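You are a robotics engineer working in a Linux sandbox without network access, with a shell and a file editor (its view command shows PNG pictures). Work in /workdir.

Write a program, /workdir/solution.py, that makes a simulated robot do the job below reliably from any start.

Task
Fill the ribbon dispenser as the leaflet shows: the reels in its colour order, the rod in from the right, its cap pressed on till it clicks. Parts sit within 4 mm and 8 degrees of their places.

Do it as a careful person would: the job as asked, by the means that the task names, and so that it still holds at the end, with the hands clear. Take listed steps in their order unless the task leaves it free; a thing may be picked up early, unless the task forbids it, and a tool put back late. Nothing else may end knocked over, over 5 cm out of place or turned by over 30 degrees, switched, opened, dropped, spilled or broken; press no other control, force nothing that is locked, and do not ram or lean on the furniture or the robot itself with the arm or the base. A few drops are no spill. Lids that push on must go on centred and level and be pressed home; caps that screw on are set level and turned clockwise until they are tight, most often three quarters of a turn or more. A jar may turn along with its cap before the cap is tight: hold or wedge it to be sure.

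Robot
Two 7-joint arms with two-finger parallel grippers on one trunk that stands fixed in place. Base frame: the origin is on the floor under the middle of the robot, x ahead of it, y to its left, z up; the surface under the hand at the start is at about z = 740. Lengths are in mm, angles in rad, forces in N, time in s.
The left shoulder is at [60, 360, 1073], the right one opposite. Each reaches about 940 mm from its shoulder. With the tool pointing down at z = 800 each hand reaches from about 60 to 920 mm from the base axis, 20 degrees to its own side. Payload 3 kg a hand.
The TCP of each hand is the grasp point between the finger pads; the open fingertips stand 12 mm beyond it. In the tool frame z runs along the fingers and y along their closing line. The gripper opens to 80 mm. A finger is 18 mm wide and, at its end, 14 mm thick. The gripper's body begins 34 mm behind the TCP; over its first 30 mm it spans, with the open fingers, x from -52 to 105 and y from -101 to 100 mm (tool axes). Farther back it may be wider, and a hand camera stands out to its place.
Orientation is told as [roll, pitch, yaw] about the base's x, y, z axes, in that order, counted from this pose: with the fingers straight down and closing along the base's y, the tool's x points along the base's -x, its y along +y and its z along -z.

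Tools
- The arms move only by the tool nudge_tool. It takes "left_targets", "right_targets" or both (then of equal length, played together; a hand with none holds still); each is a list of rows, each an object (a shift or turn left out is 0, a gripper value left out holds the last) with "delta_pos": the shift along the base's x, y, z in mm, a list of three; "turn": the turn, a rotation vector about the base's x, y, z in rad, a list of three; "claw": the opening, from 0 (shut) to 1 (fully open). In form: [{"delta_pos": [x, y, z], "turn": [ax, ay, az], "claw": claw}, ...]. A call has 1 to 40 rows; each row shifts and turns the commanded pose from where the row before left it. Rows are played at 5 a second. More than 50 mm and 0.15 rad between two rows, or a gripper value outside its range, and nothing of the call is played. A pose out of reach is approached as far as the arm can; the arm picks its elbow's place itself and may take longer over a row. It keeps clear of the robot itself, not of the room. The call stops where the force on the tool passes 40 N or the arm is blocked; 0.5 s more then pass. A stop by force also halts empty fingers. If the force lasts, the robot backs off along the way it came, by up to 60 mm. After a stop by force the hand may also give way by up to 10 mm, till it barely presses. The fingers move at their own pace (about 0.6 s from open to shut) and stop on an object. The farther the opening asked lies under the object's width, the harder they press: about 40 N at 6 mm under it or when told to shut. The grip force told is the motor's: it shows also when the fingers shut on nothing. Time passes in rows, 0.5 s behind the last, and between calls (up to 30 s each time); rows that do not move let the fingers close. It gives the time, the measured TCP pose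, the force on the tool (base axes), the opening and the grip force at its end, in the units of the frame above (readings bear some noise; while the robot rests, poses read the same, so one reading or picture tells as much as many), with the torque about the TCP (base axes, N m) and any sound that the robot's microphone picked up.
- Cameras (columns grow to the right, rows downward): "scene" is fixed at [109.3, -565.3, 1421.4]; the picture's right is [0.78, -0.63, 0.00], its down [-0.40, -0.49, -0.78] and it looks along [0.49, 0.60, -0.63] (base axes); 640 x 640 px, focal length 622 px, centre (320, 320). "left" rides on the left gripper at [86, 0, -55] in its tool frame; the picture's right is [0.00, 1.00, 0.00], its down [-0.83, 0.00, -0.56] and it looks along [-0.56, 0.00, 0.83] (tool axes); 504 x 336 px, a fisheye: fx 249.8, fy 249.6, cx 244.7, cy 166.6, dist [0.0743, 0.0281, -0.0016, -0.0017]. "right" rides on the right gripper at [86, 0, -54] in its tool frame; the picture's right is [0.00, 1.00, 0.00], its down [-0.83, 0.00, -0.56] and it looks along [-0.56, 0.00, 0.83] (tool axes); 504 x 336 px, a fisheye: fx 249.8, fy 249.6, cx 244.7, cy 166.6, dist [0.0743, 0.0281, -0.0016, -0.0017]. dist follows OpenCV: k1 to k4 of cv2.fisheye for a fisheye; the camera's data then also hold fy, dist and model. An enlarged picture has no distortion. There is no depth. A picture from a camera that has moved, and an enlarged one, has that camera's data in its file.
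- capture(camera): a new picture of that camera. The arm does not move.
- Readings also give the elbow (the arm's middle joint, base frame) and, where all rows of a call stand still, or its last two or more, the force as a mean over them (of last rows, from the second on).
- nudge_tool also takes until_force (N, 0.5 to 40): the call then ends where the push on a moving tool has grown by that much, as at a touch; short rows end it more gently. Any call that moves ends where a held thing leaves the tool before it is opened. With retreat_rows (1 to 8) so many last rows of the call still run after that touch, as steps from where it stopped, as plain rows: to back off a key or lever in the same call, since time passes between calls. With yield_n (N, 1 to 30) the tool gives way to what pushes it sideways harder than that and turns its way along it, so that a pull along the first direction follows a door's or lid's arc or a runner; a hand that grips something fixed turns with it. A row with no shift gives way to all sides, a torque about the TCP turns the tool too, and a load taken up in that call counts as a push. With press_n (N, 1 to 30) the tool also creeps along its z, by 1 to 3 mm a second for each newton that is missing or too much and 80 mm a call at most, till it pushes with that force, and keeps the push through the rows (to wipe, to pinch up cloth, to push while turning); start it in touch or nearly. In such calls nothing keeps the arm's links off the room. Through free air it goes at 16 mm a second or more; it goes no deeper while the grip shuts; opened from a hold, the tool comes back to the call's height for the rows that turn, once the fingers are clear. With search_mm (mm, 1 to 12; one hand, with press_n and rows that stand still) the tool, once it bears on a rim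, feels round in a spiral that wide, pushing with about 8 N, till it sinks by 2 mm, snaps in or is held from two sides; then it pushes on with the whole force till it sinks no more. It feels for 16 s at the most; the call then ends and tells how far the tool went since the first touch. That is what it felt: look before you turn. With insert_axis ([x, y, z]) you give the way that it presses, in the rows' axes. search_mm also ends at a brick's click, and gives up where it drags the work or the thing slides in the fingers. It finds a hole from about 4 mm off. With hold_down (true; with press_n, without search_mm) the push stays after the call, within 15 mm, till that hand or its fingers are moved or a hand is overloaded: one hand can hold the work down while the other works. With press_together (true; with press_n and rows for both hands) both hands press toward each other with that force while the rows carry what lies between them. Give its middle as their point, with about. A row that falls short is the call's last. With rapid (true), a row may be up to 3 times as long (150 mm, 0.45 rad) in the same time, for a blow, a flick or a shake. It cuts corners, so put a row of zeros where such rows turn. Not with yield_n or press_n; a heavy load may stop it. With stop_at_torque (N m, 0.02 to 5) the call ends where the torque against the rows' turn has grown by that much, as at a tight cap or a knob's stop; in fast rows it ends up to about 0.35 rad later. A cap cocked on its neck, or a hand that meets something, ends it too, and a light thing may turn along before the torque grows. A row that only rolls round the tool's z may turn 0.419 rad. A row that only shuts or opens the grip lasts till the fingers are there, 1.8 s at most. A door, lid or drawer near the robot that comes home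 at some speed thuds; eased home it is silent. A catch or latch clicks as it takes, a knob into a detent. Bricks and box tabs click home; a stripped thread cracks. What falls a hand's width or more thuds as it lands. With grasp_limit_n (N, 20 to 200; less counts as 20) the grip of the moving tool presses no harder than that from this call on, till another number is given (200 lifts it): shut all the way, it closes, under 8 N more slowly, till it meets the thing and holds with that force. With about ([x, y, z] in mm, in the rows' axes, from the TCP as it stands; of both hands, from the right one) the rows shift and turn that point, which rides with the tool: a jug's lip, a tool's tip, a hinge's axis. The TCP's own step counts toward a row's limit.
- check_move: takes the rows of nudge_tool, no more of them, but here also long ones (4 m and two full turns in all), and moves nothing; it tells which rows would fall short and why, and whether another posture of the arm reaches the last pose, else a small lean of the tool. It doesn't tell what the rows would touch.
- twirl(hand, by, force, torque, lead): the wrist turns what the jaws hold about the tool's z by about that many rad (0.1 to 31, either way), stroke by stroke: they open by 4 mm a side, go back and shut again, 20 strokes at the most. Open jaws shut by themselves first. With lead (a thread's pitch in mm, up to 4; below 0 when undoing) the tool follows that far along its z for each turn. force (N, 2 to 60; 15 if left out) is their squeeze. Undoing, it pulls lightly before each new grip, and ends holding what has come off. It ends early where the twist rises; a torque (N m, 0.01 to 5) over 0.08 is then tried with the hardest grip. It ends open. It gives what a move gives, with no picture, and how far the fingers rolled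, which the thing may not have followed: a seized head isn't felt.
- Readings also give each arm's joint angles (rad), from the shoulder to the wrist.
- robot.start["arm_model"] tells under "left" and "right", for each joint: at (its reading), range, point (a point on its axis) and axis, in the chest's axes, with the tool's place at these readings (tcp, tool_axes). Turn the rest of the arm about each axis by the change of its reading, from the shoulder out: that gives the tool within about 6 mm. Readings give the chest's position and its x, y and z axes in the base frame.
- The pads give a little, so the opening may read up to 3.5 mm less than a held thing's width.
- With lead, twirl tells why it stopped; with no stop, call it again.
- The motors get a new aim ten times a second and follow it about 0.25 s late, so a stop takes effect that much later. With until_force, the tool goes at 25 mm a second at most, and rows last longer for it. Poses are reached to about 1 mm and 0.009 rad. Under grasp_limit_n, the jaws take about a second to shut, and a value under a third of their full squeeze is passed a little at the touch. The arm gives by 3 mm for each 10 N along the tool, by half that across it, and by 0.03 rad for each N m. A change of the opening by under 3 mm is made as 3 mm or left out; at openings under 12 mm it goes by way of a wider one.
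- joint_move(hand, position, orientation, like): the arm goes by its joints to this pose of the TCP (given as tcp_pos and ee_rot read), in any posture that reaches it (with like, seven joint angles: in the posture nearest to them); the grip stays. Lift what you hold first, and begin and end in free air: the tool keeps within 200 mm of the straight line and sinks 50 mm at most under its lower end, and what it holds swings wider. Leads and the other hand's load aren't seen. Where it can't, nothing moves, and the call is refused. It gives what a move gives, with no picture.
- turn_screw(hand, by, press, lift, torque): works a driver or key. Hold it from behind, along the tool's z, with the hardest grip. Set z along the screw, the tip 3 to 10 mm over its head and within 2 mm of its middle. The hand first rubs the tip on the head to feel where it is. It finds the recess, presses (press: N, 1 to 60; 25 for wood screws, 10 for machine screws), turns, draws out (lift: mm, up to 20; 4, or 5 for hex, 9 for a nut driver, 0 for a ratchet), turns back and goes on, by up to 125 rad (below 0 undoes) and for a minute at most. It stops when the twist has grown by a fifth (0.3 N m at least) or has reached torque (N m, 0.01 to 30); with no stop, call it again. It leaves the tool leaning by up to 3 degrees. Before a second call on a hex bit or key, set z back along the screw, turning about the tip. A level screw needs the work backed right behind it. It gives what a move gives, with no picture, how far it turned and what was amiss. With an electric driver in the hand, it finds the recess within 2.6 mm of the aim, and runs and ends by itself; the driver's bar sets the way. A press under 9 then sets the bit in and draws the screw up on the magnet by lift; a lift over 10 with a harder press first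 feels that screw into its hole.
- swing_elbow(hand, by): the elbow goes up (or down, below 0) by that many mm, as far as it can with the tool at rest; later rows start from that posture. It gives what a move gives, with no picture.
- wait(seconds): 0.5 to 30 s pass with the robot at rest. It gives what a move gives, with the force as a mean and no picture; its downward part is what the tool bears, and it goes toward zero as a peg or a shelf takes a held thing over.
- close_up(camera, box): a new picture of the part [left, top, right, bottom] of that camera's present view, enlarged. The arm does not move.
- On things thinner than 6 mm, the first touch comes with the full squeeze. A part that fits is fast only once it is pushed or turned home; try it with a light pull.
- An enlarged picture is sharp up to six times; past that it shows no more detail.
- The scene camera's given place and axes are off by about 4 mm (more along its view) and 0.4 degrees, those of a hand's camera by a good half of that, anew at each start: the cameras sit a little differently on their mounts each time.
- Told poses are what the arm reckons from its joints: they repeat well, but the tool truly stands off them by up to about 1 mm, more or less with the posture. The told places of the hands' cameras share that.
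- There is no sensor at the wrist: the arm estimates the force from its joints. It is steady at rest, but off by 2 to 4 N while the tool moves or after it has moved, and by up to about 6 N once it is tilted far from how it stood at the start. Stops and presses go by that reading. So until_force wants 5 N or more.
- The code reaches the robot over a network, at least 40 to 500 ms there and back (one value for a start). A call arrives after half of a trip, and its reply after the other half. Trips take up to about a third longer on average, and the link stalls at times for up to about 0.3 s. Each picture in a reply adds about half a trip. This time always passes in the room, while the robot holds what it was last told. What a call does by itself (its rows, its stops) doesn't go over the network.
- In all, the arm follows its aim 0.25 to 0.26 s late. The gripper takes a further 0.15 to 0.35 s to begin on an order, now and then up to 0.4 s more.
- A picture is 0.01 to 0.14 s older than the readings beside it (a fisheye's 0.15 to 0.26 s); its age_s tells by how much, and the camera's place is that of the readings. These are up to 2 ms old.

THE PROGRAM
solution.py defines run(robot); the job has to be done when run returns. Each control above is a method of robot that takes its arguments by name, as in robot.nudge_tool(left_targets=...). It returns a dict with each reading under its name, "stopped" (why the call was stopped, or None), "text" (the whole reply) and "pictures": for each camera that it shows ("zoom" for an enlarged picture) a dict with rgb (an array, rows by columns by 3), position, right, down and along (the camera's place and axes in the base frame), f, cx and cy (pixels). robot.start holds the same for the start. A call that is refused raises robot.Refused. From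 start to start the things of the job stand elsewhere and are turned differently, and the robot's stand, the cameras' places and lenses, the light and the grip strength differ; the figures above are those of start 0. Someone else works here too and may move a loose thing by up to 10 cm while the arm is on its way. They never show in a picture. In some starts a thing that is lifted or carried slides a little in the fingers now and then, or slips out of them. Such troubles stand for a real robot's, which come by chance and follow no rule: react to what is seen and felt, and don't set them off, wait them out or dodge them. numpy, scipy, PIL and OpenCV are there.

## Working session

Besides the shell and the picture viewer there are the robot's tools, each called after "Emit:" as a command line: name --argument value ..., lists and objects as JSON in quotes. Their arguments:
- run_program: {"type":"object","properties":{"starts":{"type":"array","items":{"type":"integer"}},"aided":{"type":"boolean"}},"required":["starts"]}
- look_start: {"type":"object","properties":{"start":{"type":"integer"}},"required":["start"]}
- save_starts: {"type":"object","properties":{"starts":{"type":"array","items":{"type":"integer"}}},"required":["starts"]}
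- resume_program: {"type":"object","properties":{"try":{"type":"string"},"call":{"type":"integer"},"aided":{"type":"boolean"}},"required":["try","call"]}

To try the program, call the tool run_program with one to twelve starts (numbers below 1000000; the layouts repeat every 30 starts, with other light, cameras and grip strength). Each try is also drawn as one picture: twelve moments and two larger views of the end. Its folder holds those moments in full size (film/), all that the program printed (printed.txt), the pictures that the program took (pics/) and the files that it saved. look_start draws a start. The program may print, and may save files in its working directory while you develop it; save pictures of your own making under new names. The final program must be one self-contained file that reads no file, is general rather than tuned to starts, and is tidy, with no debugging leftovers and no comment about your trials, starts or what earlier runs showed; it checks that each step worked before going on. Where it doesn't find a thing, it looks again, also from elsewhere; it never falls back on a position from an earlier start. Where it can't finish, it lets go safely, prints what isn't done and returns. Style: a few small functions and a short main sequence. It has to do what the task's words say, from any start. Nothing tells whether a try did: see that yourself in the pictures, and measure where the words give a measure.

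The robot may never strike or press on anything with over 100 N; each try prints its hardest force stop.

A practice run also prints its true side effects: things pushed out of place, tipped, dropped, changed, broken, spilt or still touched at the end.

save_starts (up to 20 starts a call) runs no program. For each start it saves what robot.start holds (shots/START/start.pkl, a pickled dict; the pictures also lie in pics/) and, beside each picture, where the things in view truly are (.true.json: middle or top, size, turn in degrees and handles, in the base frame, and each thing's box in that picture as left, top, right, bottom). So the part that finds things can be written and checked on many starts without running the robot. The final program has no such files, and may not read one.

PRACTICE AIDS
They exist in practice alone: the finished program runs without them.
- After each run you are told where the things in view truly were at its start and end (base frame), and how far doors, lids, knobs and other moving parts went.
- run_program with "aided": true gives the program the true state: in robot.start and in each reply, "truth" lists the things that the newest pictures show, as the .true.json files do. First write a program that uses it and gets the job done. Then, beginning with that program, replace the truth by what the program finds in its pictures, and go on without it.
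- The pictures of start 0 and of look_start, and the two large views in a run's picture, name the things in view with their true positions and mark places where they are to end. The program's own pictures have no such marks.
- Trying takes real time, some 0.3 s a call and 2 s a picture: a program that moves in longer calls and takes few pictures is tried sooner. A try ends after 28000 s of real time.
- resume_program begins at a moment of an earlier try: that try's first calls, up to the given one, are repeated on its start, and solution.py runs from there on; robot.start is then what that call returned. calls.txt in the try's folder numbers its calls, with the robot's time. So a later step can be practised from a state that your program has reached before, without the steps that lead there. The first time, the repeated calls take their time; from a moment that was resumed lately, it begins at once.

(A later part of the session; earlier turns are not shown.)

```bash
cd /workdir; ls; ls src; cat src/p1.py
```

```text
c1.py
d1.py
dev.py
e1.py
e2.py
g1.py
g2.py
g3.py
lay.py
lay2.py
lib0.py
mats.pkl
mont.py
mounts.pkl
pics
runs
shots
solution.py
src
start0
t1.py
t2.py
t3.py
t4.py
t5.py
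t6.py
v
vt.py
x1.npy
p1.py
p2.py
"""Fills the ribbon dispenser: dividers, reels in the leaflet's order, rod, cap.

Lengths are in mm and angles in degrees; a pose is a 4 x 4 matrix in the base frame.
Things are found by fitting their edges to the pictures of the hands' cameras.
"""
from itertools import product

import cv2
import numpy as np
from numpy.linalg import inv, norm
from scipy.ndimage import gaussian_filter1d, grey_dilation
from scipy.optimize import least_squares
from scipy.spatial import ConvexHull
from scipy.spatial.transform import Rotation


# ---------------------------------------------------------------- geometry

def frame(x=0, y=0, z=0, yaw=0, tilt=0, roll=0):
    pose = np.eye(4)
    pose[:3, :3] = Rotation.from_euler('xyz', [roll, tilt, yaw], degrees=True).as_matrix()
    pose[:3, 3] = x, y, z
    return pose


def carried(pose, points):
    return np.asarray(points, float) @ pose[:3, :3].T + pose[:3, 3]


def unit(vectors):
    return vectors / (norm(vectors, axis=-1, keepdims=True) + 1e-9)


def heading(vector):
    return np.degrees(np.arctan2(vector[1], vector[0]))


def angle(a, b):
    return np.degrees(np.arccos(np.clip(unit(a) @ unit(b), -1, 1)))


def nudged(pose, step, axes=np.eye(3)):
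    """The pose shifted by step[:3] and turned about its origin by step[3:], in these axes."""
    result = pose.copy()
    result[:3, 3] += axes @ step[:3]
    if len(step) > 3:
        result[:3, :3] = Rotation.from_rotvec(axes @ step[3:], degrees=True).as_matrix() @ pose[:3, :3]
    return result


def block(xs, ys, zs):
    return np.array(list(product(xs, ys, zs)), float)


def lathed(*profile):
    """Corners of a round piece about the y axis, from (y, radius) pairs."""
    turns = np.radians(np.arange(0, 360, 10))
    return np.array([(1.003 * r * np.cos(t), y, 1.003 * r * np.sin(t)) for y, r in profile for t in turns])


def ring(y, radius, facing, z=0):
    """Edge points of a hole or a printed circle on a face that looks along y."""
    turns = np.radians(np.arange(0, 360, 20))
    normal = (0, facing, 0)
    return [((radius * np.cos(t), y, z + radius * np.sin(t)), (-radius * np.sin(t) / 3, 0, radius * np.cos(t) / 3),
             normal, normal) for t in turns]


class Shape:
    """A union of convex pieces, with points along its edges and the two face normals at each."""

    def __init__(self, pieces, rings=(), spacing=4):
        hulls = [ConvexHull(corners) for corners in pieces]
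        self.planes = [np.unique(hull.equations.round(5), axis=0) for hull in hulls]
        rows = list(rings)
        for index, hull in enumerate(hulls):
            others = self.planes[:index] + self.planes[index + 1:]
            rows += [row for row in self.edges(hull, spacing)
                     if not any((p[:, :3] @ row[0] + p[:, 3]).max() < .05 for p in others)]
        self.points, self.strokes, self.first, self.second = np.array(rows, float).transpose(1, 0, 2)
        self.sharp = (self.first * self.second).sum(1) < .85
        self.sharp[:len(rings)] = True
        self.pieces, self.corners = pieces, np.vstack(pieces)
        self.middle = (self.corners.min(0) + self.corners.max(0)) / 2
        self.radius = norm(self.corners - self.middle, axis=1).max()
        self.grain = max(3, self.radius / 30)

    @staticmethod
    def edges(hull, spacing):
        for i, neighbours in enumerate(hull.neighbors):
            for j in neighbours[neighbours > i]:
                first, second = hull.equations[[i, j], :3]
                if first @ second < .9999:
                    a, b = hull.points[np.intersect1d(hull.simplices[i], hull.simplices[j])]
                    count = max(1, round(norm(b - a) / spacing))
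                    for k in range(count):
                        yield a + (b - a) * (k + .5) / count, (b - a) / count, first, second

    def distance(self, points):
        """How far points (in the shape's frame) are outside it; below 0 inside."""
        return np.min([(points @ p[:, :3].T + p[:, 3]).max(-1) for p in self.planes], axis=0)

    def hides(self, points, eye, margin):
        """Which points the shape, grown by margin, hides from the eye (all in its frame)."""
        hidden = np.zeros(len(points), bool)
        for planes in self.planes:
            start = points @ planes[:, :3].T + planes[:, 3] - margin
            slope = (eye - points) @ planes[:, :3].T + 1e-9
            enter = np.where(slope < 0, -start / slope, 0).max(1)
            hidden |= np.maximum(enter, 0) < np.where(slope > 0, -start / slope, 1).min(1)
        return hidden

    def seen_from(self, eye):
        """Indices of the edge points that show from the eye, and which of them are outline."""
        rays = eye - self.points
        first, second = (self.first * rays).sum(1) > 0, (self.second * rays).sum(1) > 0
        shown = np.flatnonzero((first != second) | (first & second & self.sharp))
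        shown = shown[~self.hides(self.points[shown], eye, -.1)]
        return shown, (first != second)[shown]


def apart(shape, pose, other):
    """How far the shape at one pose sticks out of itself at the other."""
    return shape.distance(carried(inv(other) @ pose, shape.corners)).max()


# ---------------------------------------------------------------- the kit and the hand
# Each part's y axis is the rod's direction when it sits in the box, whose origin is under its floor.

TABLE_HEIGHT, MAT_HEIGHT = 740, 748
SLOTS = 41.25, 13.75, -13.75, -41.25
BAYS = 55, 27.5, 0, -27.5, -55
WALL, AXLE = 75.1, 34

BOX = Shape([block((-37, 37), (s * (WALL - 8), s * WALL), (0, 54)) for s in (1, -1)]
            + [block(xs, (8 - WALL, WALL - 8), (0, z)) for xs, z in (((-37, -29), 26), ((-29, 29), 6), ((29, 37), 42))],
            [row for s in (1, -1) for row in ring(s * WALL, 5, s, AXLE) + ring(s * (WALL - 8), 5, -s, AXLE)], 6)
DIVIDER = Shape([np.vstack([block((-x, x), (-2, 2), (z,)) for x, z in ((30.5, -23.5), (32, -22), (32, 14.7), (24, 23.5))])],
                ring(2, 6, 1, 4.5) + ring(-2, 6, -1, 4.5))
REEL = Shape([lathed((-10, 28), (-8.5, 28)), lathed((-8.5, 26.3), (8.5, 26.3)), lathed((8.5, 28), (10, 28))],
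             [row for s in (1, -1) for r in (6.8, 12) for row in ring(10 * s, r, s)])
ROD = Shape([lathed((-9, 8), (-6, 11), (7, 11), (9, 9)), lathed((9, 4), (167, 4), (171, 2))], spacing=6)
CAP = Shape([lathed((-9, 11), (6, 11), (9, 8))], ring(-9, 4, -1))
RAILS = Shape([block((-25, 25), (-7, 7), (-23.5, -11.5))])
STANDS = Shape([block((-9, 9), (y - 4, y + 4), (-16, 1)) for y in (24, 145)])
MAT = Shape([block((-150, 150), (-350, 350), (TABLE_HEIGHT - MAT_HEIGHT, 0))], spacing=15)
LEAN = frame(tilt=32)
LEAFLET = Shape([np.vstack([carried(LEAN, block((0,), (-210, 210), (3, 312))), block((185,), (-200, 200), (0,))])],
                spacing=12)

FINGERS = [Shape([np.vstack([block((-9, 9), (0, 14 * s), (12, -8)), block((-11, 11), (4 * s, 27 * s), (-34,))])])
           for s in (1, -1)]
PALM = Shape([np.vstack([block((-15, 15), (-102, 102), (-34,)), block((-30, 30), (-102, 102), (-100,))])])
WRIST = Shape([block((-50.5, -28), (-14, 14), (-41.5, -90)), block((68, 105), (-16, 16), (-50, -90)),
               block((-55, 55), (-75, 75), (-100, -240))])


def hand_bodies(tool, gap):
    """The shapes of the hand that its camera sees, with their poses."""
    return [(PALM, tool)] + [(finger, tool @ frame(y=s * gap / 2)) for finger, s in zip(FINGERS, (1, -1))]
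```

```bash
cd /workdir; cat src/p2.py; cat vt.py; cat lib0.py
```

```text
# ---------------------------------------------------------------- pictures

# Hue and its range, then the ranges of saturation and brightness, all relative to the grey mat.
TINTS = {'red': (-4, 14, .52, 1, .3, 9), 'yellow': (46, 8, .5, 1, .8, 9), 'green': (141, 35, .22, 1, .1, 9),
         'blue': (221, 22, .33, 1, .1, 9), 'pink': (-12, 24, .16, .5, .9, 9), 'wood': (32, 10, .24, .85, .6, 9),
         'white': (0, 180, 0, .27, 1.25, 9), 'black': (0, 180, 0, .35, 0, .7), 'grey': (0, 180, 0, .2, .5, 1.7)}
COLOURS = 'red', 'yellow', 'green', 'blue', 'pink'
SIDES = np.array([np.cos(np.arange(8) * np.pi / 4), np.sin(np.arange(8) * np.pi / 4)])


def tinted(colours, name):
    """How well white-balanced colours fit a tint, from 0 to 1."""
    hue, spread, pale, rich, dark, bright = TINTS[name]
    h, s, v = cv2.cvtColor(np.float32(colours).reshape(-1, 1, 3), cv2.COLOR_RGB2HSV).reshape(-1, 3).T
    misfit = [(abs((h - hue + 180) % 360 - 180) - spread) / 6, (pale - s) / .08, (s - rich) / .08,
              (dark - v) / .3, (v - bright) / .3]
    return (1 - np.clip(np.max(misfit, axis=0), 0, 1)).reshape(np.shape(colours)[:-1])


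class View:
    """A picture with its camera's pose, the bodies of the hand that took it, and the mat's colour."""

    def __init__(self, picture, mount=np.eye(4), grey=100, bodies=()):
        self.lens, self.bodies = picture, list(bodies)
        self.told = np.eye(4)
        self.told[:3] = np.column_stack([picture[key] for key in ('right', 'down', 'along', 'position')])
        self.told[:3, :3] = Rotation.from_matrix(self.told[:3, :3]).as_matrix()
        self.camera = self.told @ mount
        self.eye = self.camera[:3, 3]
        self.image = cv2.GaussianBlur(np.float32(picture['rgb'] / grey), (0, 0), .6)

    def pixels(self, points):
        lens, local = self.lens, (points - self.eye) @ self.camera[:3, :3]
        flat = local[..., :2] / np.maximum(local[..., 2:], 1)
        if lens.get('model') == 'fisheye':
            radius = norm(flat, axis=-1, keepdims=True) + 1e-9
            theta = np.arctan(radius)
            flat = flat * theta * np.polyval([*lens['dist'][::-1], 1], theta ** 2) / radius
        return flat * (lens['f'], lens.get('fy', lens['f'])) + (lens['cx'] - .5, lens['cy'] - .5)

    def inside(self, pixels, border=3):
        return ((pixels > border) & (pixels < np.subtract(self.image.shape[1::-1], border + 1))).all(-1)

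    def colours(self, pixels):
        count = pixels.size // 2
        rows = np.resize(np.float32(pixels), (count // 256 + 1, 256, 2))
        colours = cv2.remap(self.image, rows, None, cv2.INTER_LINEAR, borderMode=cv2.BORDER_REPLICATE)
        return colours.reshape(-1, 3)[:count].reshape(*pixels.shape[:-1], 3)

    def shows(self, points, bodies=()):
        """Which points are in the picture and hidden neither by the hand nor by these bodies."""
        shown = self.inside(self.pixels(points))
        for shape, pose in [*self.bodies, *bodies]:
            back = inv(pose)
            shown[shown] = ~shape.hides(carried(back, points[shown]), carried(back, self.eye), 1)
        return shown

    def free_of(self, bodies):
        """A map of the picture that is 0 at its border, on the hand and on these bodies, else 1."""
        free = np.pad(np.ones(np.subtract(self.image.shape[:2], 4), np.uint8), 2)
        for shape, pose in [*self.bodies, *bodies]:
            for corners in shape.pieces:
                points = carried(pose, corners)
                points = points[(points - self.eye) @ self.camera[:3, 2] > 10]
                if len(points):
                    cv2.fillConvexPoly(free, cv2.convexHull(np.int32(self.pixels(points))), 0)
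        return cv2.erode(free, np.ones((3, 3)))


class Edges:
    """The edge points of a shape at a pose that a view shows, with their normals in the picture."""

    def __init__(self, view, shape, tint, pose, bodies=(), sketch=False):
        index, outline = shape.seen_from(carried(inv(pose), view.eye))
        if sketch:
            shown = outline & (np.cumsum(outline) % (1 + outline.sum() // 48) == 0)
        else:
            shown = view.shows(carried(pose, shape.points[index]), bodies)
        index, self.outline, self.share = index[shown], outline[shown], shown.sum() / max(len(shown), 1)
        self.view, self.tint, self.local = view, tint, shape.points[index]
        self.usable = self.outline.sum() >= 8
        points = carried(pose, self.local)
        self.pixels = view.pixels(points)
        strokes = view.pixels(points + .1 * shape.strokes[index] @ pose[:3, :3].T) - self.pixels
        self.along, self.lengths = unit(strokes), norm(strokes, axis=1) + 1e-6
        outward = view.pixels(points + .1 * (shape.first + shape.second)[index] @ pose[:3, :3].T) - self.pixels
        normals = self.along[:, ::-1] * (1, -1)
        self.normals = normals * np.where((normals * outward).sum(1) < 0, -1, 1)[:, None]
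        self.scale = view.lens['f'] / norm(carried(pose, shape.middle) - view.eye)
        self.side = max(2, round(shape.grain * self.scale / 4))

    def scan(self, reach):
        """Every half pixel along each normal: the offset, the colour's slope and how like the shape's edge it is."""
        offsets = np.arange(-np.ceil(reach) - self.side, np.ceil(reach) + self.side + .1, .5)
        line = self.pixels[:, None] + offsets[:, None] * self.normals[:, None]
        colours = np.mean([self.view.colours(line + k * self.along[:, None]) for k in (-1.5, 0, 1.5)], axis=0)
        slope = norm(gaussian_filter1d(colours, 1.4, axis=1, order=1, mode='nearest'), axis=2)
        peaks = (slope >= np.roll(slope, 1, 1)) & (slope > np.roll(slope, -1, 1)) & (abs(offsets) <= reach)
        inner, outer = np.roll(colours, 2 * self.side, 1), np.roll(colours, -2 * self.side, 1)
        contrast = np.minimum(10 * slope, norm(inner - outer, axis=2)) / (colours.mean(2) + .3)
        fill = np.where(self.outline[:, None], .4 + .6 * tinted(inner, self.tint), .8)
        return offsets, slope, peaks * fill * contrast / (contrast + .12)

    def match(self, reach):
        """Pairs each point with the likeliest edge of the picture within reach pixels."""
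        offsets, slope, likeness = self.scan(reach)
        rows, best = np.arange(len(slope)), np.argmax(likeness * np.exp(-(offsets / reach) ** 2), axis=1)
        before, here, after = (slope[rows, best + k] for k in (-1, 0, 1))
        self.offset = offsets[best] + np.clip((after - before) / np.maximum(2 * here - before - after, 1e-6), -1, 1) / 4
        self.found, self.strength = self.pixels + self.offset[:, None] * self.normals, likeness[rows, best]
        return self

    def misfit(self, pose):
        return ((self.view.pixels(carried(pose, self.local)) - self.pixels) * self.normals).sum(1)

    def slopes(self, pose, axes):
        """How many pixels each point moves along its normal for each of the pose's six steps."""
        return np.array([self.misfit(nudged(pose, step, axes)) - self.misfit(pose) for step in np.eye(6) * .01]) / .01

    def quality(self):
        """From 0 to 1: how many points lie on an edge of the picture, with the tint inside the outline."""
        if not self.usable:
            return 0
        tolerance = max(.8, .4 * self.scale)
        self.match(2 * tolerance)
        support = np.minimum(self.strength / .6, 1) * np.exp(-.5 * (self.offset / tolerance) ** 2)
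        inner = self.view.colours((self.pixels - 1.5 * self.side * self.normals)[self.outline])
        return self.all_round(support) * (tinted(inner, self.tint).mean() * min(1, 2 * self.share)) ** .5

    def all_round(self, values):
        """A mean of the points' values that is low unless they are good on every side of the shape."""
        sides = np.maximum(self.normals @ SIDES, 0) ** 4 * self.lengths[:, None] / self.lengths.sum()
        return np.exp(np.log((values @ sides + .002) / (sides.sum(0) + .005)).mean(-1))


def rough_step(edges, pose, spread, axes):
    """Searches the whole spread about the pose for the step that lays most points on edges."""
    slopes, random = edges.slopes(pose, axes), np.random.default_rng(0)
    sway = norm(slopes.T * spread, axis=1).mean()
    offsets, _, likeness = edges.scan(4 * sway + 2)
    steps = np.zeros((1, 6))
    for width in 1, .5, .25, .12, .06:
        blur = max(1, .3 * sway * width)
        near = np.exp(-.5 * (np.arange(-6 * blur, 6 * blur + 1) / 2 / blur) ** 2)
        field = grey_dilation(likeness, structure=near[None] - 1)
        steps = np.vstack([steps, random.choice(steps, 1200) + random.normal(size=(1200, 6)) * spread * width])
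        columns = np.clip((steps @ slopes - offsets[0]) * 2 + .5, 0, len(offsets) - 1).astype(int)
        scores = field[np.arange(len(field)), columns].mean(1) - .004 * np.square(steps / spread).sum(1)
        steps = steps[np.argsort(-scores)[:40]]
    return steps[0]


def refine(view, shape, tint, pose, spread, bodies=(), axes=np.eye(3)):
    """Fits a shape's edges to the view, within about spread of pose; gives the pose and its quality."""
    edges, prior = Edges(view, shape, tint, pose, bodies), np.diag(1 / np.square(spread))
    if not edges.usable:
        return pose, 0
    step = rough_step(edges, pose, np.array(spread), axes)
    for mm in 2.5, 1.5, 1, .7:
        here = nudged(pose, step, axes)
        edges = Edges(view, shape, tint, here, bodies)
        if not edges.usable:
            return pose, 0
        reach, slopes, change = max(1.5, mm * edges.scale), edges.slopes(here, axes), np.zeros(6)
        edges.match(reach)
        for _ in range(4):
            weighted = slopes * edges.strength ** 2 / (1 + (3 * (change @ slopes - edges.offset) / reach) ** 2)
            weighted *= 300 / len(edges.offset)
            change = np.linalg.solve(weighted @ slopes.T + prior, weighted @ edges.offset - prior @ step)
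        step = step + change
    pose = nudged(pose, step, axes)
    return pose, Edges(view, shape, tint, pose, bodies).quality()


def looked_up(free, pixels):
    return free[tuple(np.clip(np.int32(pixels[..., 1 - k] + .5), 0, free.shape[k] - 1) for k in (0, 1))] > 0


def outline_scores(view, free, shape, tint, pose, shifts):
    """For each shift of the pose, how well the tint fills the shape's outline and ends there."""
    edges = Edges(view, shape, tint, pose, sketch=True)
    pixels = view.pixels(shifts[:, None] + carried(pose, edges.local))
    across = edges.normals * shape.grain * edges.scale * .9
    inner, outer = view.colours(pixels - across), view.colours(pixels + across)
    contrast = np.clip(norm(inner - outer, axis=2) / (norm(inner + outer, axis=2) + .3) / .18, 0, 1)
    return edges.all_round(np.where(looked_up(free, pixels), tinted(inner, tint) * contrast, .2))


def guesses(view, shape, tint, rests, spots, bodies, count=5):
    """The likeliest poses of a shape that rests on one of the spots in one of the ways (roll, height, yaw range)."""
    found, free = [], view.free_of(bodies)
    for roll, height, span in rests:
        places = spots + (0, 0, height)
        around = view.pixels(places[:, None] + block((-1, 0, 1), (-1, 0, 1), (0,)) * min(15, shape.radius / 3))
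        places = places[(looked_up(free, around) * tinted(view.colours(around), tint)).sum(1) > 1.5]
        cells = np.unique(places[:, :2] // (20 * shape.grain), axis=0, return_inverse=True)[1].ravel()
        yaws = np.linspace(-span / 2, span / 2, 1 + 2 * int(span * shape.radius / shape.grain / 240))
        for cell, yaw in product(np.unique(cells), yaws):
            middle = places[cells == cell].mean(0)
            pose, shifts = frame(*middle, yaw, roll=roll) @ frame(*-shape.middle), places[cells == cell] - middle
            scores = outline_scores(view, free, shape, tint, pose, shifts)
            found.append((scores.max(), nudged(pose, shifts[scores.argmax()])))
    best = []
    for score, pose in sorted(found, key=lambda item: -item[0]):
        if len(best) < count and score > .25 and all(apart(shape, pose, other) > 2 * shape.grain for other in best):
            best.append(pose)
    return best


def mount_from(sightings):
    """The camera's pose on its mount under which the box stands still and level in all (view, box pose) pairs."""
    start = frame(*sightings[0][1][:2, 3], MAT_HEIGHT, heading(sightings[0][1][:3, 0]))

    def misfits(step):
        mount, box = nudged(np.eye(4), step[:6]), nudged(start, step[6:])
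        errors = [inv(box) @ view.told @ mount @ inv(view.camera) @ seen for view, seen in sightings]
        return np.concatenate([step / (3, 3, 4, .3, .3, .3, 99, 99, .5, .1, .1, 99)] + [
            np.r_[e[:3, 3] / .4, Rotation.from_matrix(e[:3, :3]).as_rotvec(degrees=True) / .2] for e in errors])
    return nudged(np.eye(4), least_squares(misfits, np.zeros(12), loss='soft_l1').x[:6])


def mat_in(views):
    """The mat as a shape: the rectangle round the largest grey patch at its height."""
    grid = block(np.arange(150, 1050, 5), np.arange(-650, 650, 5), (MAT_HEIGHT,))
    shown = np.array([view.shows(grid) for view in views])
    grey = shown * np.array([tinted(view.colours(view.pixels(grid)), 'grey') for view in views])
    mask = np.uint8(grey.sum(0) > .6 * shown.sum(0)).reshape(180, -1)
    labels = cv2.connectedComponents(cv2.morphologyEx(mask, cv2.MORPH_OPEN, np.ones((5, 5))))[1].ravel()
    patch = grid[labels == np.bincount(labels[labels > 0]).argmax()]
    corners = cv2.boxPoints(cv2.minAreaRect(np.float32(patch[:, :2])))
    return Shape([np.array([(x, y, z) for x, y in corners for z in (TABLE_HEIGHT, MAT_HEIGHT)])], spacing=15)
import pickle,sys,time,glob,json
from dev import save,load
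exec(open('src/p1.py').read()); exec(open('src/p2.py').read())
np.set_printoptions(precision=2,suppress=True,linewidth=200)
DOWN=frame(tilt=180)
def toolof(e): return frame(*e['tcp_pos'],*np.degrees(e['ee_rot'][::-1]))@DOWN
def draw(view,items,k=1,bodies=()):
    im=cv2.resize(view.lens['rgb'],None,fx=k,fy=k,interpolation=cv2.INTER_CUBIC)
    for shape,pose in items:
        e=Edges(view,shape,None,pose,[b for b in list(items)+list(bodies) if b[1] is not pose])
        for u,o in zip((e.pixels+.5)*k-.5,e.outline): cv2.circle(im,tuple((u*16).astype(int)),14,(0,255,0) if o else (0,255,255),-1,cv2.LINE_AA,4)
    return im
def six(T): return np.r_[T[:3,3],Rotation.from_matrix(T[:3,:3]).as_rotvec(degrees=True)]
S=[1,3,5,9,12,21,26,28]
def logs(): return {s:pickle.load(open(f'runs/011_start{s}/log.pkl','rb')) for s in S}
def truths(l):
    T={}
    for e in l.values():
        for t in e.get('truth') or []: T[(t['name'],tuple(t['centre']))]=t
    return list(T.values())
import numpy as np, pickle
from scipy.spatial.transform import Rotation as Rot
DOWN=np.diag([-1.,1.,-1.])
def rot(x=0,y=0,z=0): return Rot.from_euler('xyz',[x,y,z],degrees=True).as_matrix()
def V(*a): return np.array(a,float)
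def fish(cam,P):
    q=(np.atleast_2d(P)-cam['position'])@np.array([cam['right'],cam['down'],cam['along']]).T
    if cam.get('model')!='fisheye': return q[:,:2]/q[:,2:]*cam['f']+[cam['cx'],cam['cy']]
    r=np.hypot(q[:,0],q[:,1])+1e-9; th=np.arctan2(r,q[:,2]); k=cam['dist']
    d=th*(1+k[0]*th**2+k[1]*th**4+k[2]*th**6+k[3]*th**8)
    return np.c_[q[:,0]/r*d*cam['f']+cam['cx'],q[:,1]/r*d*cam['fy']+cam['cy']]
class Bot:
    def __init__(s,robot):
        s.r=robot; s.last=robot.start; s.saved={}
        s.lens={}
        for h in('left','right'):
            s.lens[h]=dict(f=249.8,fy=249.6,cx=244.7,cy=166.6,dist=[0.0743,0.0281,-0.0016,-0.0017],model='fisheye')
    def pose(s,h):
        return np.array(s.last[h+'_tcp_pos']),Rot.from_euler('xyz',s.last[h+'_ee_rot']).as_matrix()@DOWN
    def rows(s,h,p,R,n=None,speed=35,claw=None):
        p0,R0=s.pose(h)
        d=np.zeros(3) if p is None else np.array(p)-p0
        w=np.zeros(3) if R is None else Rot.from_matrix(R@R0.T).as_rotvec()
        if n is None: return max(1,int(np.ceil(max(np.linalg.norm(d)/speed,np.linalg.norm(w)/0.10))))
        e0=Rot.from_matrix(R0@DOWN).as_euler('xyz'); e1=e0 if R is None else Rot.from_matrix(R@DOWN).as_euler('xyz')
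        Rs=Rot.from_euler('xyz',np.linspace(e0,e1,n+1))
        out=[{'delta_pos':(d/n).tolist(),'turn':(Rs[i+1]*Rs[i].inv()).as_rotvec().tolist()} for i in range(n)]
        if claw is not None: out[0]['claw']=claw/80
        return out
    def go(s,h,p=None,R=None,claw=None,speed=35,rest=2,say=True,**kw):
        n=s.rows(h,p,R,None,speed)
        rows=s.rows(h,p,R,n,speed,claw)+[{} for _ in range(rest)]
        rows=[r if r else {'delta_pos':[0,0,0]} for r in rows]
        s.last=s.r.nudge_tool(**{h+'_targets':rows},**kw)
        if say: s.say(h,p)
        return s.last
    def fine(s,h,p,R):
        s.go(h,p,R,say=False)
        for i in range(3):
            if np.linalg.norm(s.pose(h)[0]-p)<.3: break
            s.go(h,p,R,say=False)
        s.say(h,p)
    def say(s,h,p=None):
        l=s.last
        print(h,'t',l['t'],'aim',None if p is None else np.round(p,1),'at',l[h+'_tcp_pos'],l[h+'_ee_rot'],'F',l[h+'_contact_force'],'gap',l[h+'_finger_gap'],l[h+'_grasp_force'],'q',l[h+'_joint angles'],[x[:70] for x in l['text'].split('\n') if not x.startswith(('left_','right_','t:','chest','left joints','right joints'))])
    def cam(s,h):
        p,R=s.pose(h)
        return dict(position=p+R@V(86,0,-54.5),right=R@V(0,1,0),down=R@V(-.8264,0,-.563),along=R@V(-.563,0,.8264),**s.lens[h])
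    def zoom(s,h,P,half,name=None):
        c=s.cam(h) if h!='scene' else s.r.start['pictures']['scene']
        u=fish(c,P)[0]; d=np.linalg.norm(P-c['position']); w=half/d*c['f']
        W,H=(504,336) if h!='scene' else (640,640)
        b=[max(0,u[0]-w),max(0,u[1]-w),min(W,u[0]+w),min(H,u[1]+w)]
        r=s.r.close_up(camera=h,box=[int(round(x)) for x in b])
        pic=r['pictures']['zoom']; pic['truth']=r.get('truth')
        return pic
    def aim(s,h,P,R,dist):
        "put the camera dist from P, looking at it a little above the picture's middle"
        d=R@V(-.35,0,.937)
        return s.go(h,P-d*dist-R@V(86,0,-54.5),R)
def truth(r,name): return [t for t in r['truth'] if t['name']==name]
```

```bash
cd /workdir; cat e2.py; cat dev.py; cat t5.py; cat t6.py; cat mont.py; ls runs runs/011_start1 runs/011_start1/pics | head -80
```

```text
def truth(r,name): return [t for t in r['truth'] if t['name']==name]
PARK={'left':V(420,400,1000),'right':V(420,-400,1000)}
def run(robot):
    b=Bot(robot); log={}
    def keep(k,h,r):
        log[k]=dict(pic=list(r['pictures'].values())[0],truth=r.get('truth'),**{n:r.get(h+'_'+n,b.last[h+'_'+n]) for n in('tcp_pos','ee_rot','finger_gap')}); return r
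    B=None
    for h,sg in(('right',-1),('left',1)):
        b.go(h,V(420,200*sg,1000),rot(y=-10)@DOWN,speed=45)
    for h in('left','right'):
        r=keep('first_'+h,h,robot.capture(camera=h))
        if truth(r,'ribbon dispenser'): B=V(*truth(r,'ribbon dispenser')[0]['centre'])-V(0,0,27)
    print(r.keys())
    for h,sg in(('left',1),('right',-1)):
        o='left' if h=='right' else 'right'
        b.go(o,PARK[o],DOWN,speed=45,say=False)
        b.go(h,B+V(-130,180*sg,205),DOWN,speed=45); keep('front_'+h,h,robot.capture(camera=h))
        b.go(h,B+V(65,200*sg,205),DOWN,speed=45); keep('back_'+h,h,robot.capture(camera=h))
        b.go(h,B+V(-60,0,230),rot(y=-30)@DOWN,speed=45); keep('leaf_'+h,h,robot.capture(camera=h))
        keep('leafzoom_'+h,h,robot.close_up(camera=h,box=[120,0,370,250]))
        b.go(h,B+V(-130,0,130),DOWN,speed=45); keep('fingers_'+h,h,robot.close_up(camera=h,box=[95,180,395,336]))
        for k,(yaw,tilt) in enumerate([(0,0),(0,-15),(0,20),(70*sg,10),(-70*sg,10)]):
            b.aim(h,B+V(0,0,30),rot(y=tilt,z=yaw)@DOWN,175)
            p=b.zoom(h,B+V(0,0,30),95)
            log['box%d_%s'%(k,h)]=dict(pic=p,**{n:b.last[h+'_'+n] for n in('tcp_pos','ee_rot','finger_gap')})
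        b.go(h,B+V(-60,0,130),DOWN,claw=30,speed=45,rest=4); keep('fingers30_'+h,h,robot.close_up(camera=h,box=[165,200,325,336]))
        b.go(h,claw=80)
    pickle.dump(log,open('log.pkl','wb'))
import json,glob,numpy as np,cv2
from PIL import Image
from scipy.spatial.transform import Rotation as Rot
from scipy.optimize import least_squares
from scipy import ndimage as ndi
def V(*a): return np.array(a,float)
def load(f):
    p=json.load(open(f[:-4]+'.json'))
    for k in('position','right','down','along'): p[k]=np.array(p[k])
    p['rgb']=np.array(Image.open(f).convert('RGB')); return p
def mounted(p,m):
    A=np.array([p['right'],p['down'],p['along']]).T
    q=dict(p); q['position']=p['position']+A@m[:3]; A=A@Rot.from_rotvec(np.array(m[3:6])/100).as_matrix()
    q['right'],q['down'],q['along']=A.T; return q
def proj(p,P):
    q=(np.asarray(P)-p['position'])@np.array([p['right'],p['down'],p['along']]).T
    return q[...,:2]/q[...,2:]*p['f']+[p['cx']-.5,p['cy']-.5]
def ortho(p,o,ex,ey,w,h,s=6,grid=5):
    u,v=np.meshgrid((np.arange(int(2*w*s))+.5)/s-w,(np.arange(int(2*h*s))+.5)/s-h)
    uv=proj(p,o+u[...,None]*np.array(ex)+v[...,None]*np.array(ey)).astype(np.float32)
    im=cv2.remap(p['rgb'],uv[...,0],uv[...,1],cv2.INTER_CUBIC)
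    if grid:
        for a in np.arange(-(w//grid)*grid,w,grid):
            x=int((a+w)*s); cv2.line(im,(x,0),(x,8),(255,0,0),1)
            if a%(2*grid)==0: cv2.putText(im,'%d'%a,(x-8,20),0,.35,(255,0,0),1)
        for b in np.arange(-(h//grid)*grid,h,grid):
            y=int((b+h)*s); cv2.line(im,(0,y),(8,y),(255,0,0),1)
            if b%(2*grid)==0: cv2.putText(im,'%d'%b,(10,y+4),0,.35,(255,0,0),1)
            for a in np.arange(-(w//grid)*grid,w,grid): im[y,int((a+w)*s)]=(255,0,0)
    return im
def seg(a,b,n=8,m=.12):
    t=np.linspace(m,1-m,n)[:,None]; a=np.array(a,float);b=np.array(b,float)
    return a+t*(b-a),np.tile((b-a)/np.linalg.norm(b-a),(n,1))
def cat(L): return np.vstack([l[0] for l in L]),np.vstack([l[1] for l in L])
def find(p,P,T,r):
    u=proj(p,P); t=proj(p,P+.1*T)-u; t/=np.linalg.norm(t,axis=1)[:,None]; n=np.c_[-t[:,1],t[:,0]]
    s=np.arange(-r,r+.01,.25); a=np.arange(-3,4)
    g=(u[:,None,None]+s[None,:,None,None]*n[:,None,None]+a[None,None,:,None]*t[:,None,None])
    im=p['rgb'].astype(float)
    pr=np.stack([ndi.map_coordinates(im[...,c],[g[...,1],g[...,0]],order=1,mode='nearest').mean(2) for c in range(3)],-1)
    d=np.linalg.norm(ndi.gaussian_filter1d(pr,3,axis=1,order=1,mode='nearest'),axis=2)*4
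    k=np.argmax(d*np.exp(-.5*(s/r)**2),1).clip(1,len(s)-2); i=np.arange(len(k))
    for _ in range(4): k=(k+np.sign(d[i,k+1]-d[i,k-1])*(np.maximum(d[i,k+1],d[i,k-1])>d[i,k])).astype(int).clip(1,len(s)-2)
    return u+s[k][:,None]*n,n,d[i,k]
def fit(pics,model,x,rs=(12,8,5,3,3),minq=4,prior=None):
    x=np.array(x,float)
    for r in rs:
        ob=[find(*model(x,i,p),r) for i,p in enumerate(pics)]
        def res(x):
            o=[]
            for i,p in enumerate(pics):
                c,P,T=model(x,i,p); e,n,q=ob[i]
                o.append(((proj(c,P)-e)*n).sum(1)*(q>minq))
            if prior: o.append(prior(x))
            return np.concatenate(o)
        s=least_squares(res,x,loss='cauchy',f_scale=r/5); x=s.x
    print('med',np.median(abs(s.fun[s.fun!=0])).round(2),'x',x.round(2))
    return x
def show(pics,model,x,out='v/m.png',cols=3,k=1):
    ims=[]
    for i,p in enumerate(pics):
        c,P,T=model(x,i,p); im=cv2.resize(p['rgb'],None,fx=k,fy=k,interpolation=cv2.INTER_CUBIC)
        for u in (proj(c,P)+.5)*k-.5: cv2.circle(im,tuple((u*16).astype(int)),16,(255,0,0),-1,cv2.LINE_AA,4)
        ims.append(im)
    save(ims,out,cols)
def save(ims,out='v/m.png',cols=3):
    w=max(i.shape[1] for i in ims);h=max(i.shape[0] for i in ims); cols=min(cols,len(ims))
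    M=np.zeros((h*((len(ims)+cols-1)//cols),w*cols,3),np.uint8)
    for k,i in enumerate(ims): M[k//cols*h:k//cols*h+i.shape[0],k%cols*w:k%cols*w+i.shape[1]]=i
    Image.fromarray(M).save(out)
from vt import *
L=logs(); M=pickle.load(open('mounts.pkl','rb')); ims=[]; o=[]
for s in (9,21,1):
  for h in('left','right'):
    e=L[s]['leaf_'+h]; m,g=M[s,h]; v=View(e['pic'],m,g,hand_bodies(toolof(e),80))
    t=[t for t in truths(L[s]) if t['name'].endswith('leaflet')][0]
    P=frame(*t['centre'][:2],740,t['yaw']+90)@frame(-96.5)
    ims.append(draw(v,[(LEAFLET,P)],k=1.4))
    if s==9:
        e=L[s]['leafzoom_'+h]; v=View(e['pic'],m,g); y,z=np.meshgrid(np.arange(240,-240,-.5),np.arange(110,-20,-.5))
        im=np.uint8(np.clip(v.colours(v.pixels(carried(P@LEAN,np.dstack([0*y,y,z]))))*90,0,255)); im[::40,::4]=(255,0,0); im[::4,::40]=(255,0,0); o.append(im)
save(ims,'v/m.png',2); save(o,'v/m2.png',1); print(t)
from vt import *
L=logs(); M=pickle.load(open('mounts.pkl','rb')); o=[]
for s in S:
  for h in('left','right'):
    e=L[s]['leaf_'+h]; m,g=M[s,h]; v=View(e['pic'],m,g,hand_bodies(toolof(e),80))
    t=[t for t in truths(L[s]) if t['name'].endswith('leaflet')][0]
    P=frame(*t['centre'][:2],740,t['yaw']+90)@frame(-96.5)
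    T,q=refine(v,LEAFLET,'white',P,(5,3,1,.2,3,1),axes=P[:3,:3]); o.append(np.r_[six(inv(P)@T),q])
print(np.median(o,0),np.std(o,0))
import sys
from PIL import Image
def mont(files,out,cols,scale=1):
    ims=[Image.open(f).convert('RGB') for f in files]
    w=max(i.width for i in ims);h=max(i.height for i in ims)
    w=int(w*scale);h=int(h*scale)
    M=Image.new('RGB',(w*cols,h*((len(ims)+cols-1)//cols)))
    for k,i in enumerate(ims): M.paste(i.resize((int(i.width*scale),int(i.height*scale)),Image.LANCZOS),(k%cols*w,k//cols*h))
    M.save(out)
if __name__=='__main__':
    mont(sys.argv[4:],sys.argv[1],int(sys.argv[2]),float(sys.argv[3]))
runs:
002_start1
004_start0
005_start0
006_start0
007_start0
008_start0
009_start0
010_start0
011_start1
011_start12
011_start21
011_start26
011_start28
011_start3
011_start5
011_start9

runs/011_start1:
calls.txt
film
film.png
log.pkl
pics
printed.txt
solution.py

runs/011_start1/pics:
000_left.json
000_left.png
000_right.json
000_right.png
000_scene.json
000_scene.png
003_left.json
003_left.png
005_right.json
005_right.png
008_left.json
008_left.png
011_left.json
011_left.png
014_left.json
014_left.png
015_zoom.json
015_zoom.png
017_zoom.json
017_zoom.png
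020_zoom.json
020_zoom.png
022_zoom.json
022_zoom.png
025_zoom.json
025_zoom.png
027_zoom.json
027_zoom.png
030_zoom.json
030_zoom.png
032_zoom.json
032_zoom.png
038_right.json
038_right.png
041_right.json
041_right.png
043_right.json
043_right.png
044_zoom.json
044_zoom.png
047_zoom.json
047_zoom.png
049_zoom.json
049_zoom.png
051_zoom.json
051_zoom.png
054_zoom.json
054_zoom.png
057_zoom.json
057_zoom.png
060_zoom.json
060_zoom.png
```

View /workdir/start0/pics/000_scene.png

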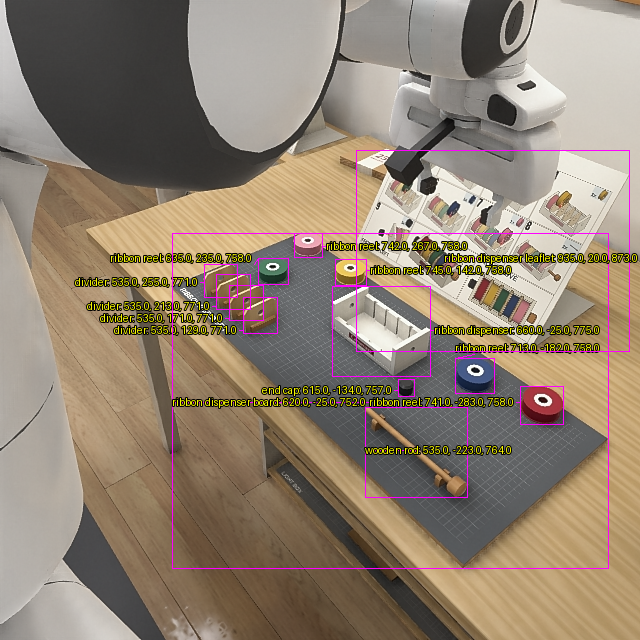

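```bash
cd /workdir; for f in t1.py t2.py t3.py t4.py; do echo "## $f"; cat $f; done
```

```text
## t1.py
from vt import *
L=logs(); M={}
for s in S:
    l=L[s]; B=frame(*[t['centre'] for t in truths(l) if t['name']=='ribbon dispenser'][0][:2],748)
    for h in('left','right'):
        pics=[(l[f'box{k}_{h}']['pic'],hand_bodies(toolof(l[f'box{k}_{h}']),80)) for k in range(5)]
        v=View(pics[0][0],grey=1); grey=np.median(v.colours(v.pixels(carried(B,block(np.arange(-75,-45,3),np.arange(-60,60,3),(0,))))),0)
        Vs=[View(p,grey=grey,bodies=bo) for p,bo in pics]
        si=[(v,refine(v,BOX,'white',nudged(B,np.array([3,-2,1,0,0,1.])),(5,5,5,1,1,2))[0]) for v in Vs]
        m=mount_from(si); M[s,h]=m,grey; m3=mount_from(si[1:2]+si[3:])
        o=np.array([six(inv(B)@v.told@m@inv(v.camera)@T) for v,T in si])
        print(s,h,'mount',six(m),'3v',(six(m3)-six(m))[:3],'box',o.mean(0)[[0,1,2,5]],'std',o.std(0)[:3])
pickle.dump(M,open('mounts.pkl','wb'))
## t2.py
from vt import *
L=logs(); M=pickle.load(open('mounts.pkl','rb')); ims=[]; ov=[]
for s in S:
    for h in('left','right'):
        e=L[s]['fingers30_'+h]; m,g=M[s,h]; tool=toolof(e); v=View(e['pic'],m,g); gap=e['finger_gap']
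        k=8; y,z=np.meshgrid(np.arange(-40,40,1/k),np.arange(20,-20,-1/k))
        im=v.colours(v.pixels(carried(tool,np.dstack([9+0*y,y,z]))))
        # dark pad edges
        lum=im.mean(2); r=lum[(z[:,0]>-5)&(z[:,0]<8)].mean(0); d=np.abs(gaussian_filter1d(r,2,order=1)); Y=y[0]
        def pk(lo,hi,d,Y): w=(Y>lo)&(Y<hi); return Y[w][d[w].argmax()]
        a,b=pk(-29,-22,d,Y),pk(22,29,d,Y)
        c=lum[:,(abs(Y)>18)&(abs(Y)<24)].mean(1); dz=np.abs(gaussian_filter1d(c,2,order=1))
        print(s,h,gap,'mid %.2f half %.2f tip %.2f'%((a+b)/2,(b-a-gap)/2,pk(6,11,dz,z[:,0])))
        ims.append(np.uint8(np.clip(im*90,0,255)))
        if s==9: ov+= [draw(View(L[s][n+h]['pic'],m,g),hand_bodies(toolof(L[s][n+h]),L[s][n+h]['finger_gap'])) for n in('fingers30_','fingers_')]
save(ims[:6],'v/m.png',2); save(ov[:2],'v/m2.png',2)
## t3.py
from vt import *
L=logs(); M=pickle.load(open('mounts.pkl','rb')); ims=[]
K={'box':(BOX,'white',[(0,27,60)]),'leaf':(LEAFLET,'white',[(0,LEAFLET.middle[2]-8,50)]),'rod':(ROD,'wood',[(0,16,360)]),
 'cap':(CAP,'black',[(90,9,0),(-90,9,0),(0,11,360)]),'div':(DIVIDER,'wood',[(0,23.5,180),(90,2,360)])}
for c in COLOURS: K[c]=(REEL,c,[(90,10,0),(0,28,180)])
NAME={'box':'ribbon dispenser','leaf':'ribbon dispenser leaflet','rod':'wooden rod','cap':'end cap','div':'divider'}
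for s in map(int,sys.argv[1].split(',')):
    l=L[s]; TT=truths(l); known=[]
    mat=mat_in([View(l[n+h]['pic'],*M[s,h],hand_bodies(toolof(l[n+h]),80)) for n in('front_','back_') for h in('left','right')])
    for vn in sys.argv[2].split(','):
        h=vn.split('_')[1]; e=l[vn]; m,g=M[s,h]; v=View(e['pic'],m,g,hand_bodies(toolof(e),80)); items=[]; o=[]
        for n in sys.argv[3].split(','):
            sh,tint,rests=K[n]; t=time.time(); st=sh.grain*1.4
            spots=block(np.arange(280,1050,st),np.arange(-480,520,st),(748,))
            if n in('rod','div','box'): spots=spots[mat.distance(spots)<1]
            if n=='cap': spots=spots[mat.distance(spots)<40]
            G=guesses(v,sh,tint,rests,spots,items); t1=time.time()-t
            F=sorted([refine(v,sh,tint,p,(sh.grain,sh.grain,1.5,*([3,3,4] if sh.radius<80 else [.5,.5,2])),items) for p in G],key=lambda x:-x[1])
            tr=np.array([x['centre'] for x in TT if x['name']==NAME.get(n,'ribbon reel')])
            def err(p): c=carried(p,sh.middle); d=c-tr; return norm(d,axis=1).min()
            good=[(p,q) for p,q in F if err(p)<14]; bad=[(p,q) for p,q in F if err(p)>=14]
            o.append('%s '%n+('%.2f[%.0f]'%(good[0][1],err(good[0][0])) if good else '-')+('/%.2f'%bad[0][1] if bad else ''))
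            items+=[(sh,p) for p,q in F[:1] if q>.45]
        print(s,vn,' | '.join(o)); ims.append(draw(v,items,k=1.5))
save(ims[:8],'v/m.png',2)
## t4.py
from vt import *
L=logs(); M=pickle.load(open('mounts.pkl','rb')); MM={}
for s in S:
    l=L[s]; B=[t['centre'] for t in truths(l) if t['name']=='ribbon dispenser board'][0]
    vs=[View(l[n+h]['pic'],*M[s,h],hand_bodies(toolof(l[n+h]),80)) for n in('front_','back_') for h in('left','right')]
    t=time.time(); m=mat_in(vs); MM[s]=m.corners; print(s,(m.corners[::2]-B)[:,:2].round().tolist(),round(time.time()-t,1))
    o=[]
    for h in('left','right'):
        im=l['first_'+h]['pic']['rgb'][:200].reshape(-1,3).astype(float); k=(im.max(1)-im.min(1))<.3*im.max(1)
        o.append(np.median(im[k],0)/M[s,h][1])
    print('   ',*o)
pickle.dump(MM,open('mats.pkl','wb'))
```

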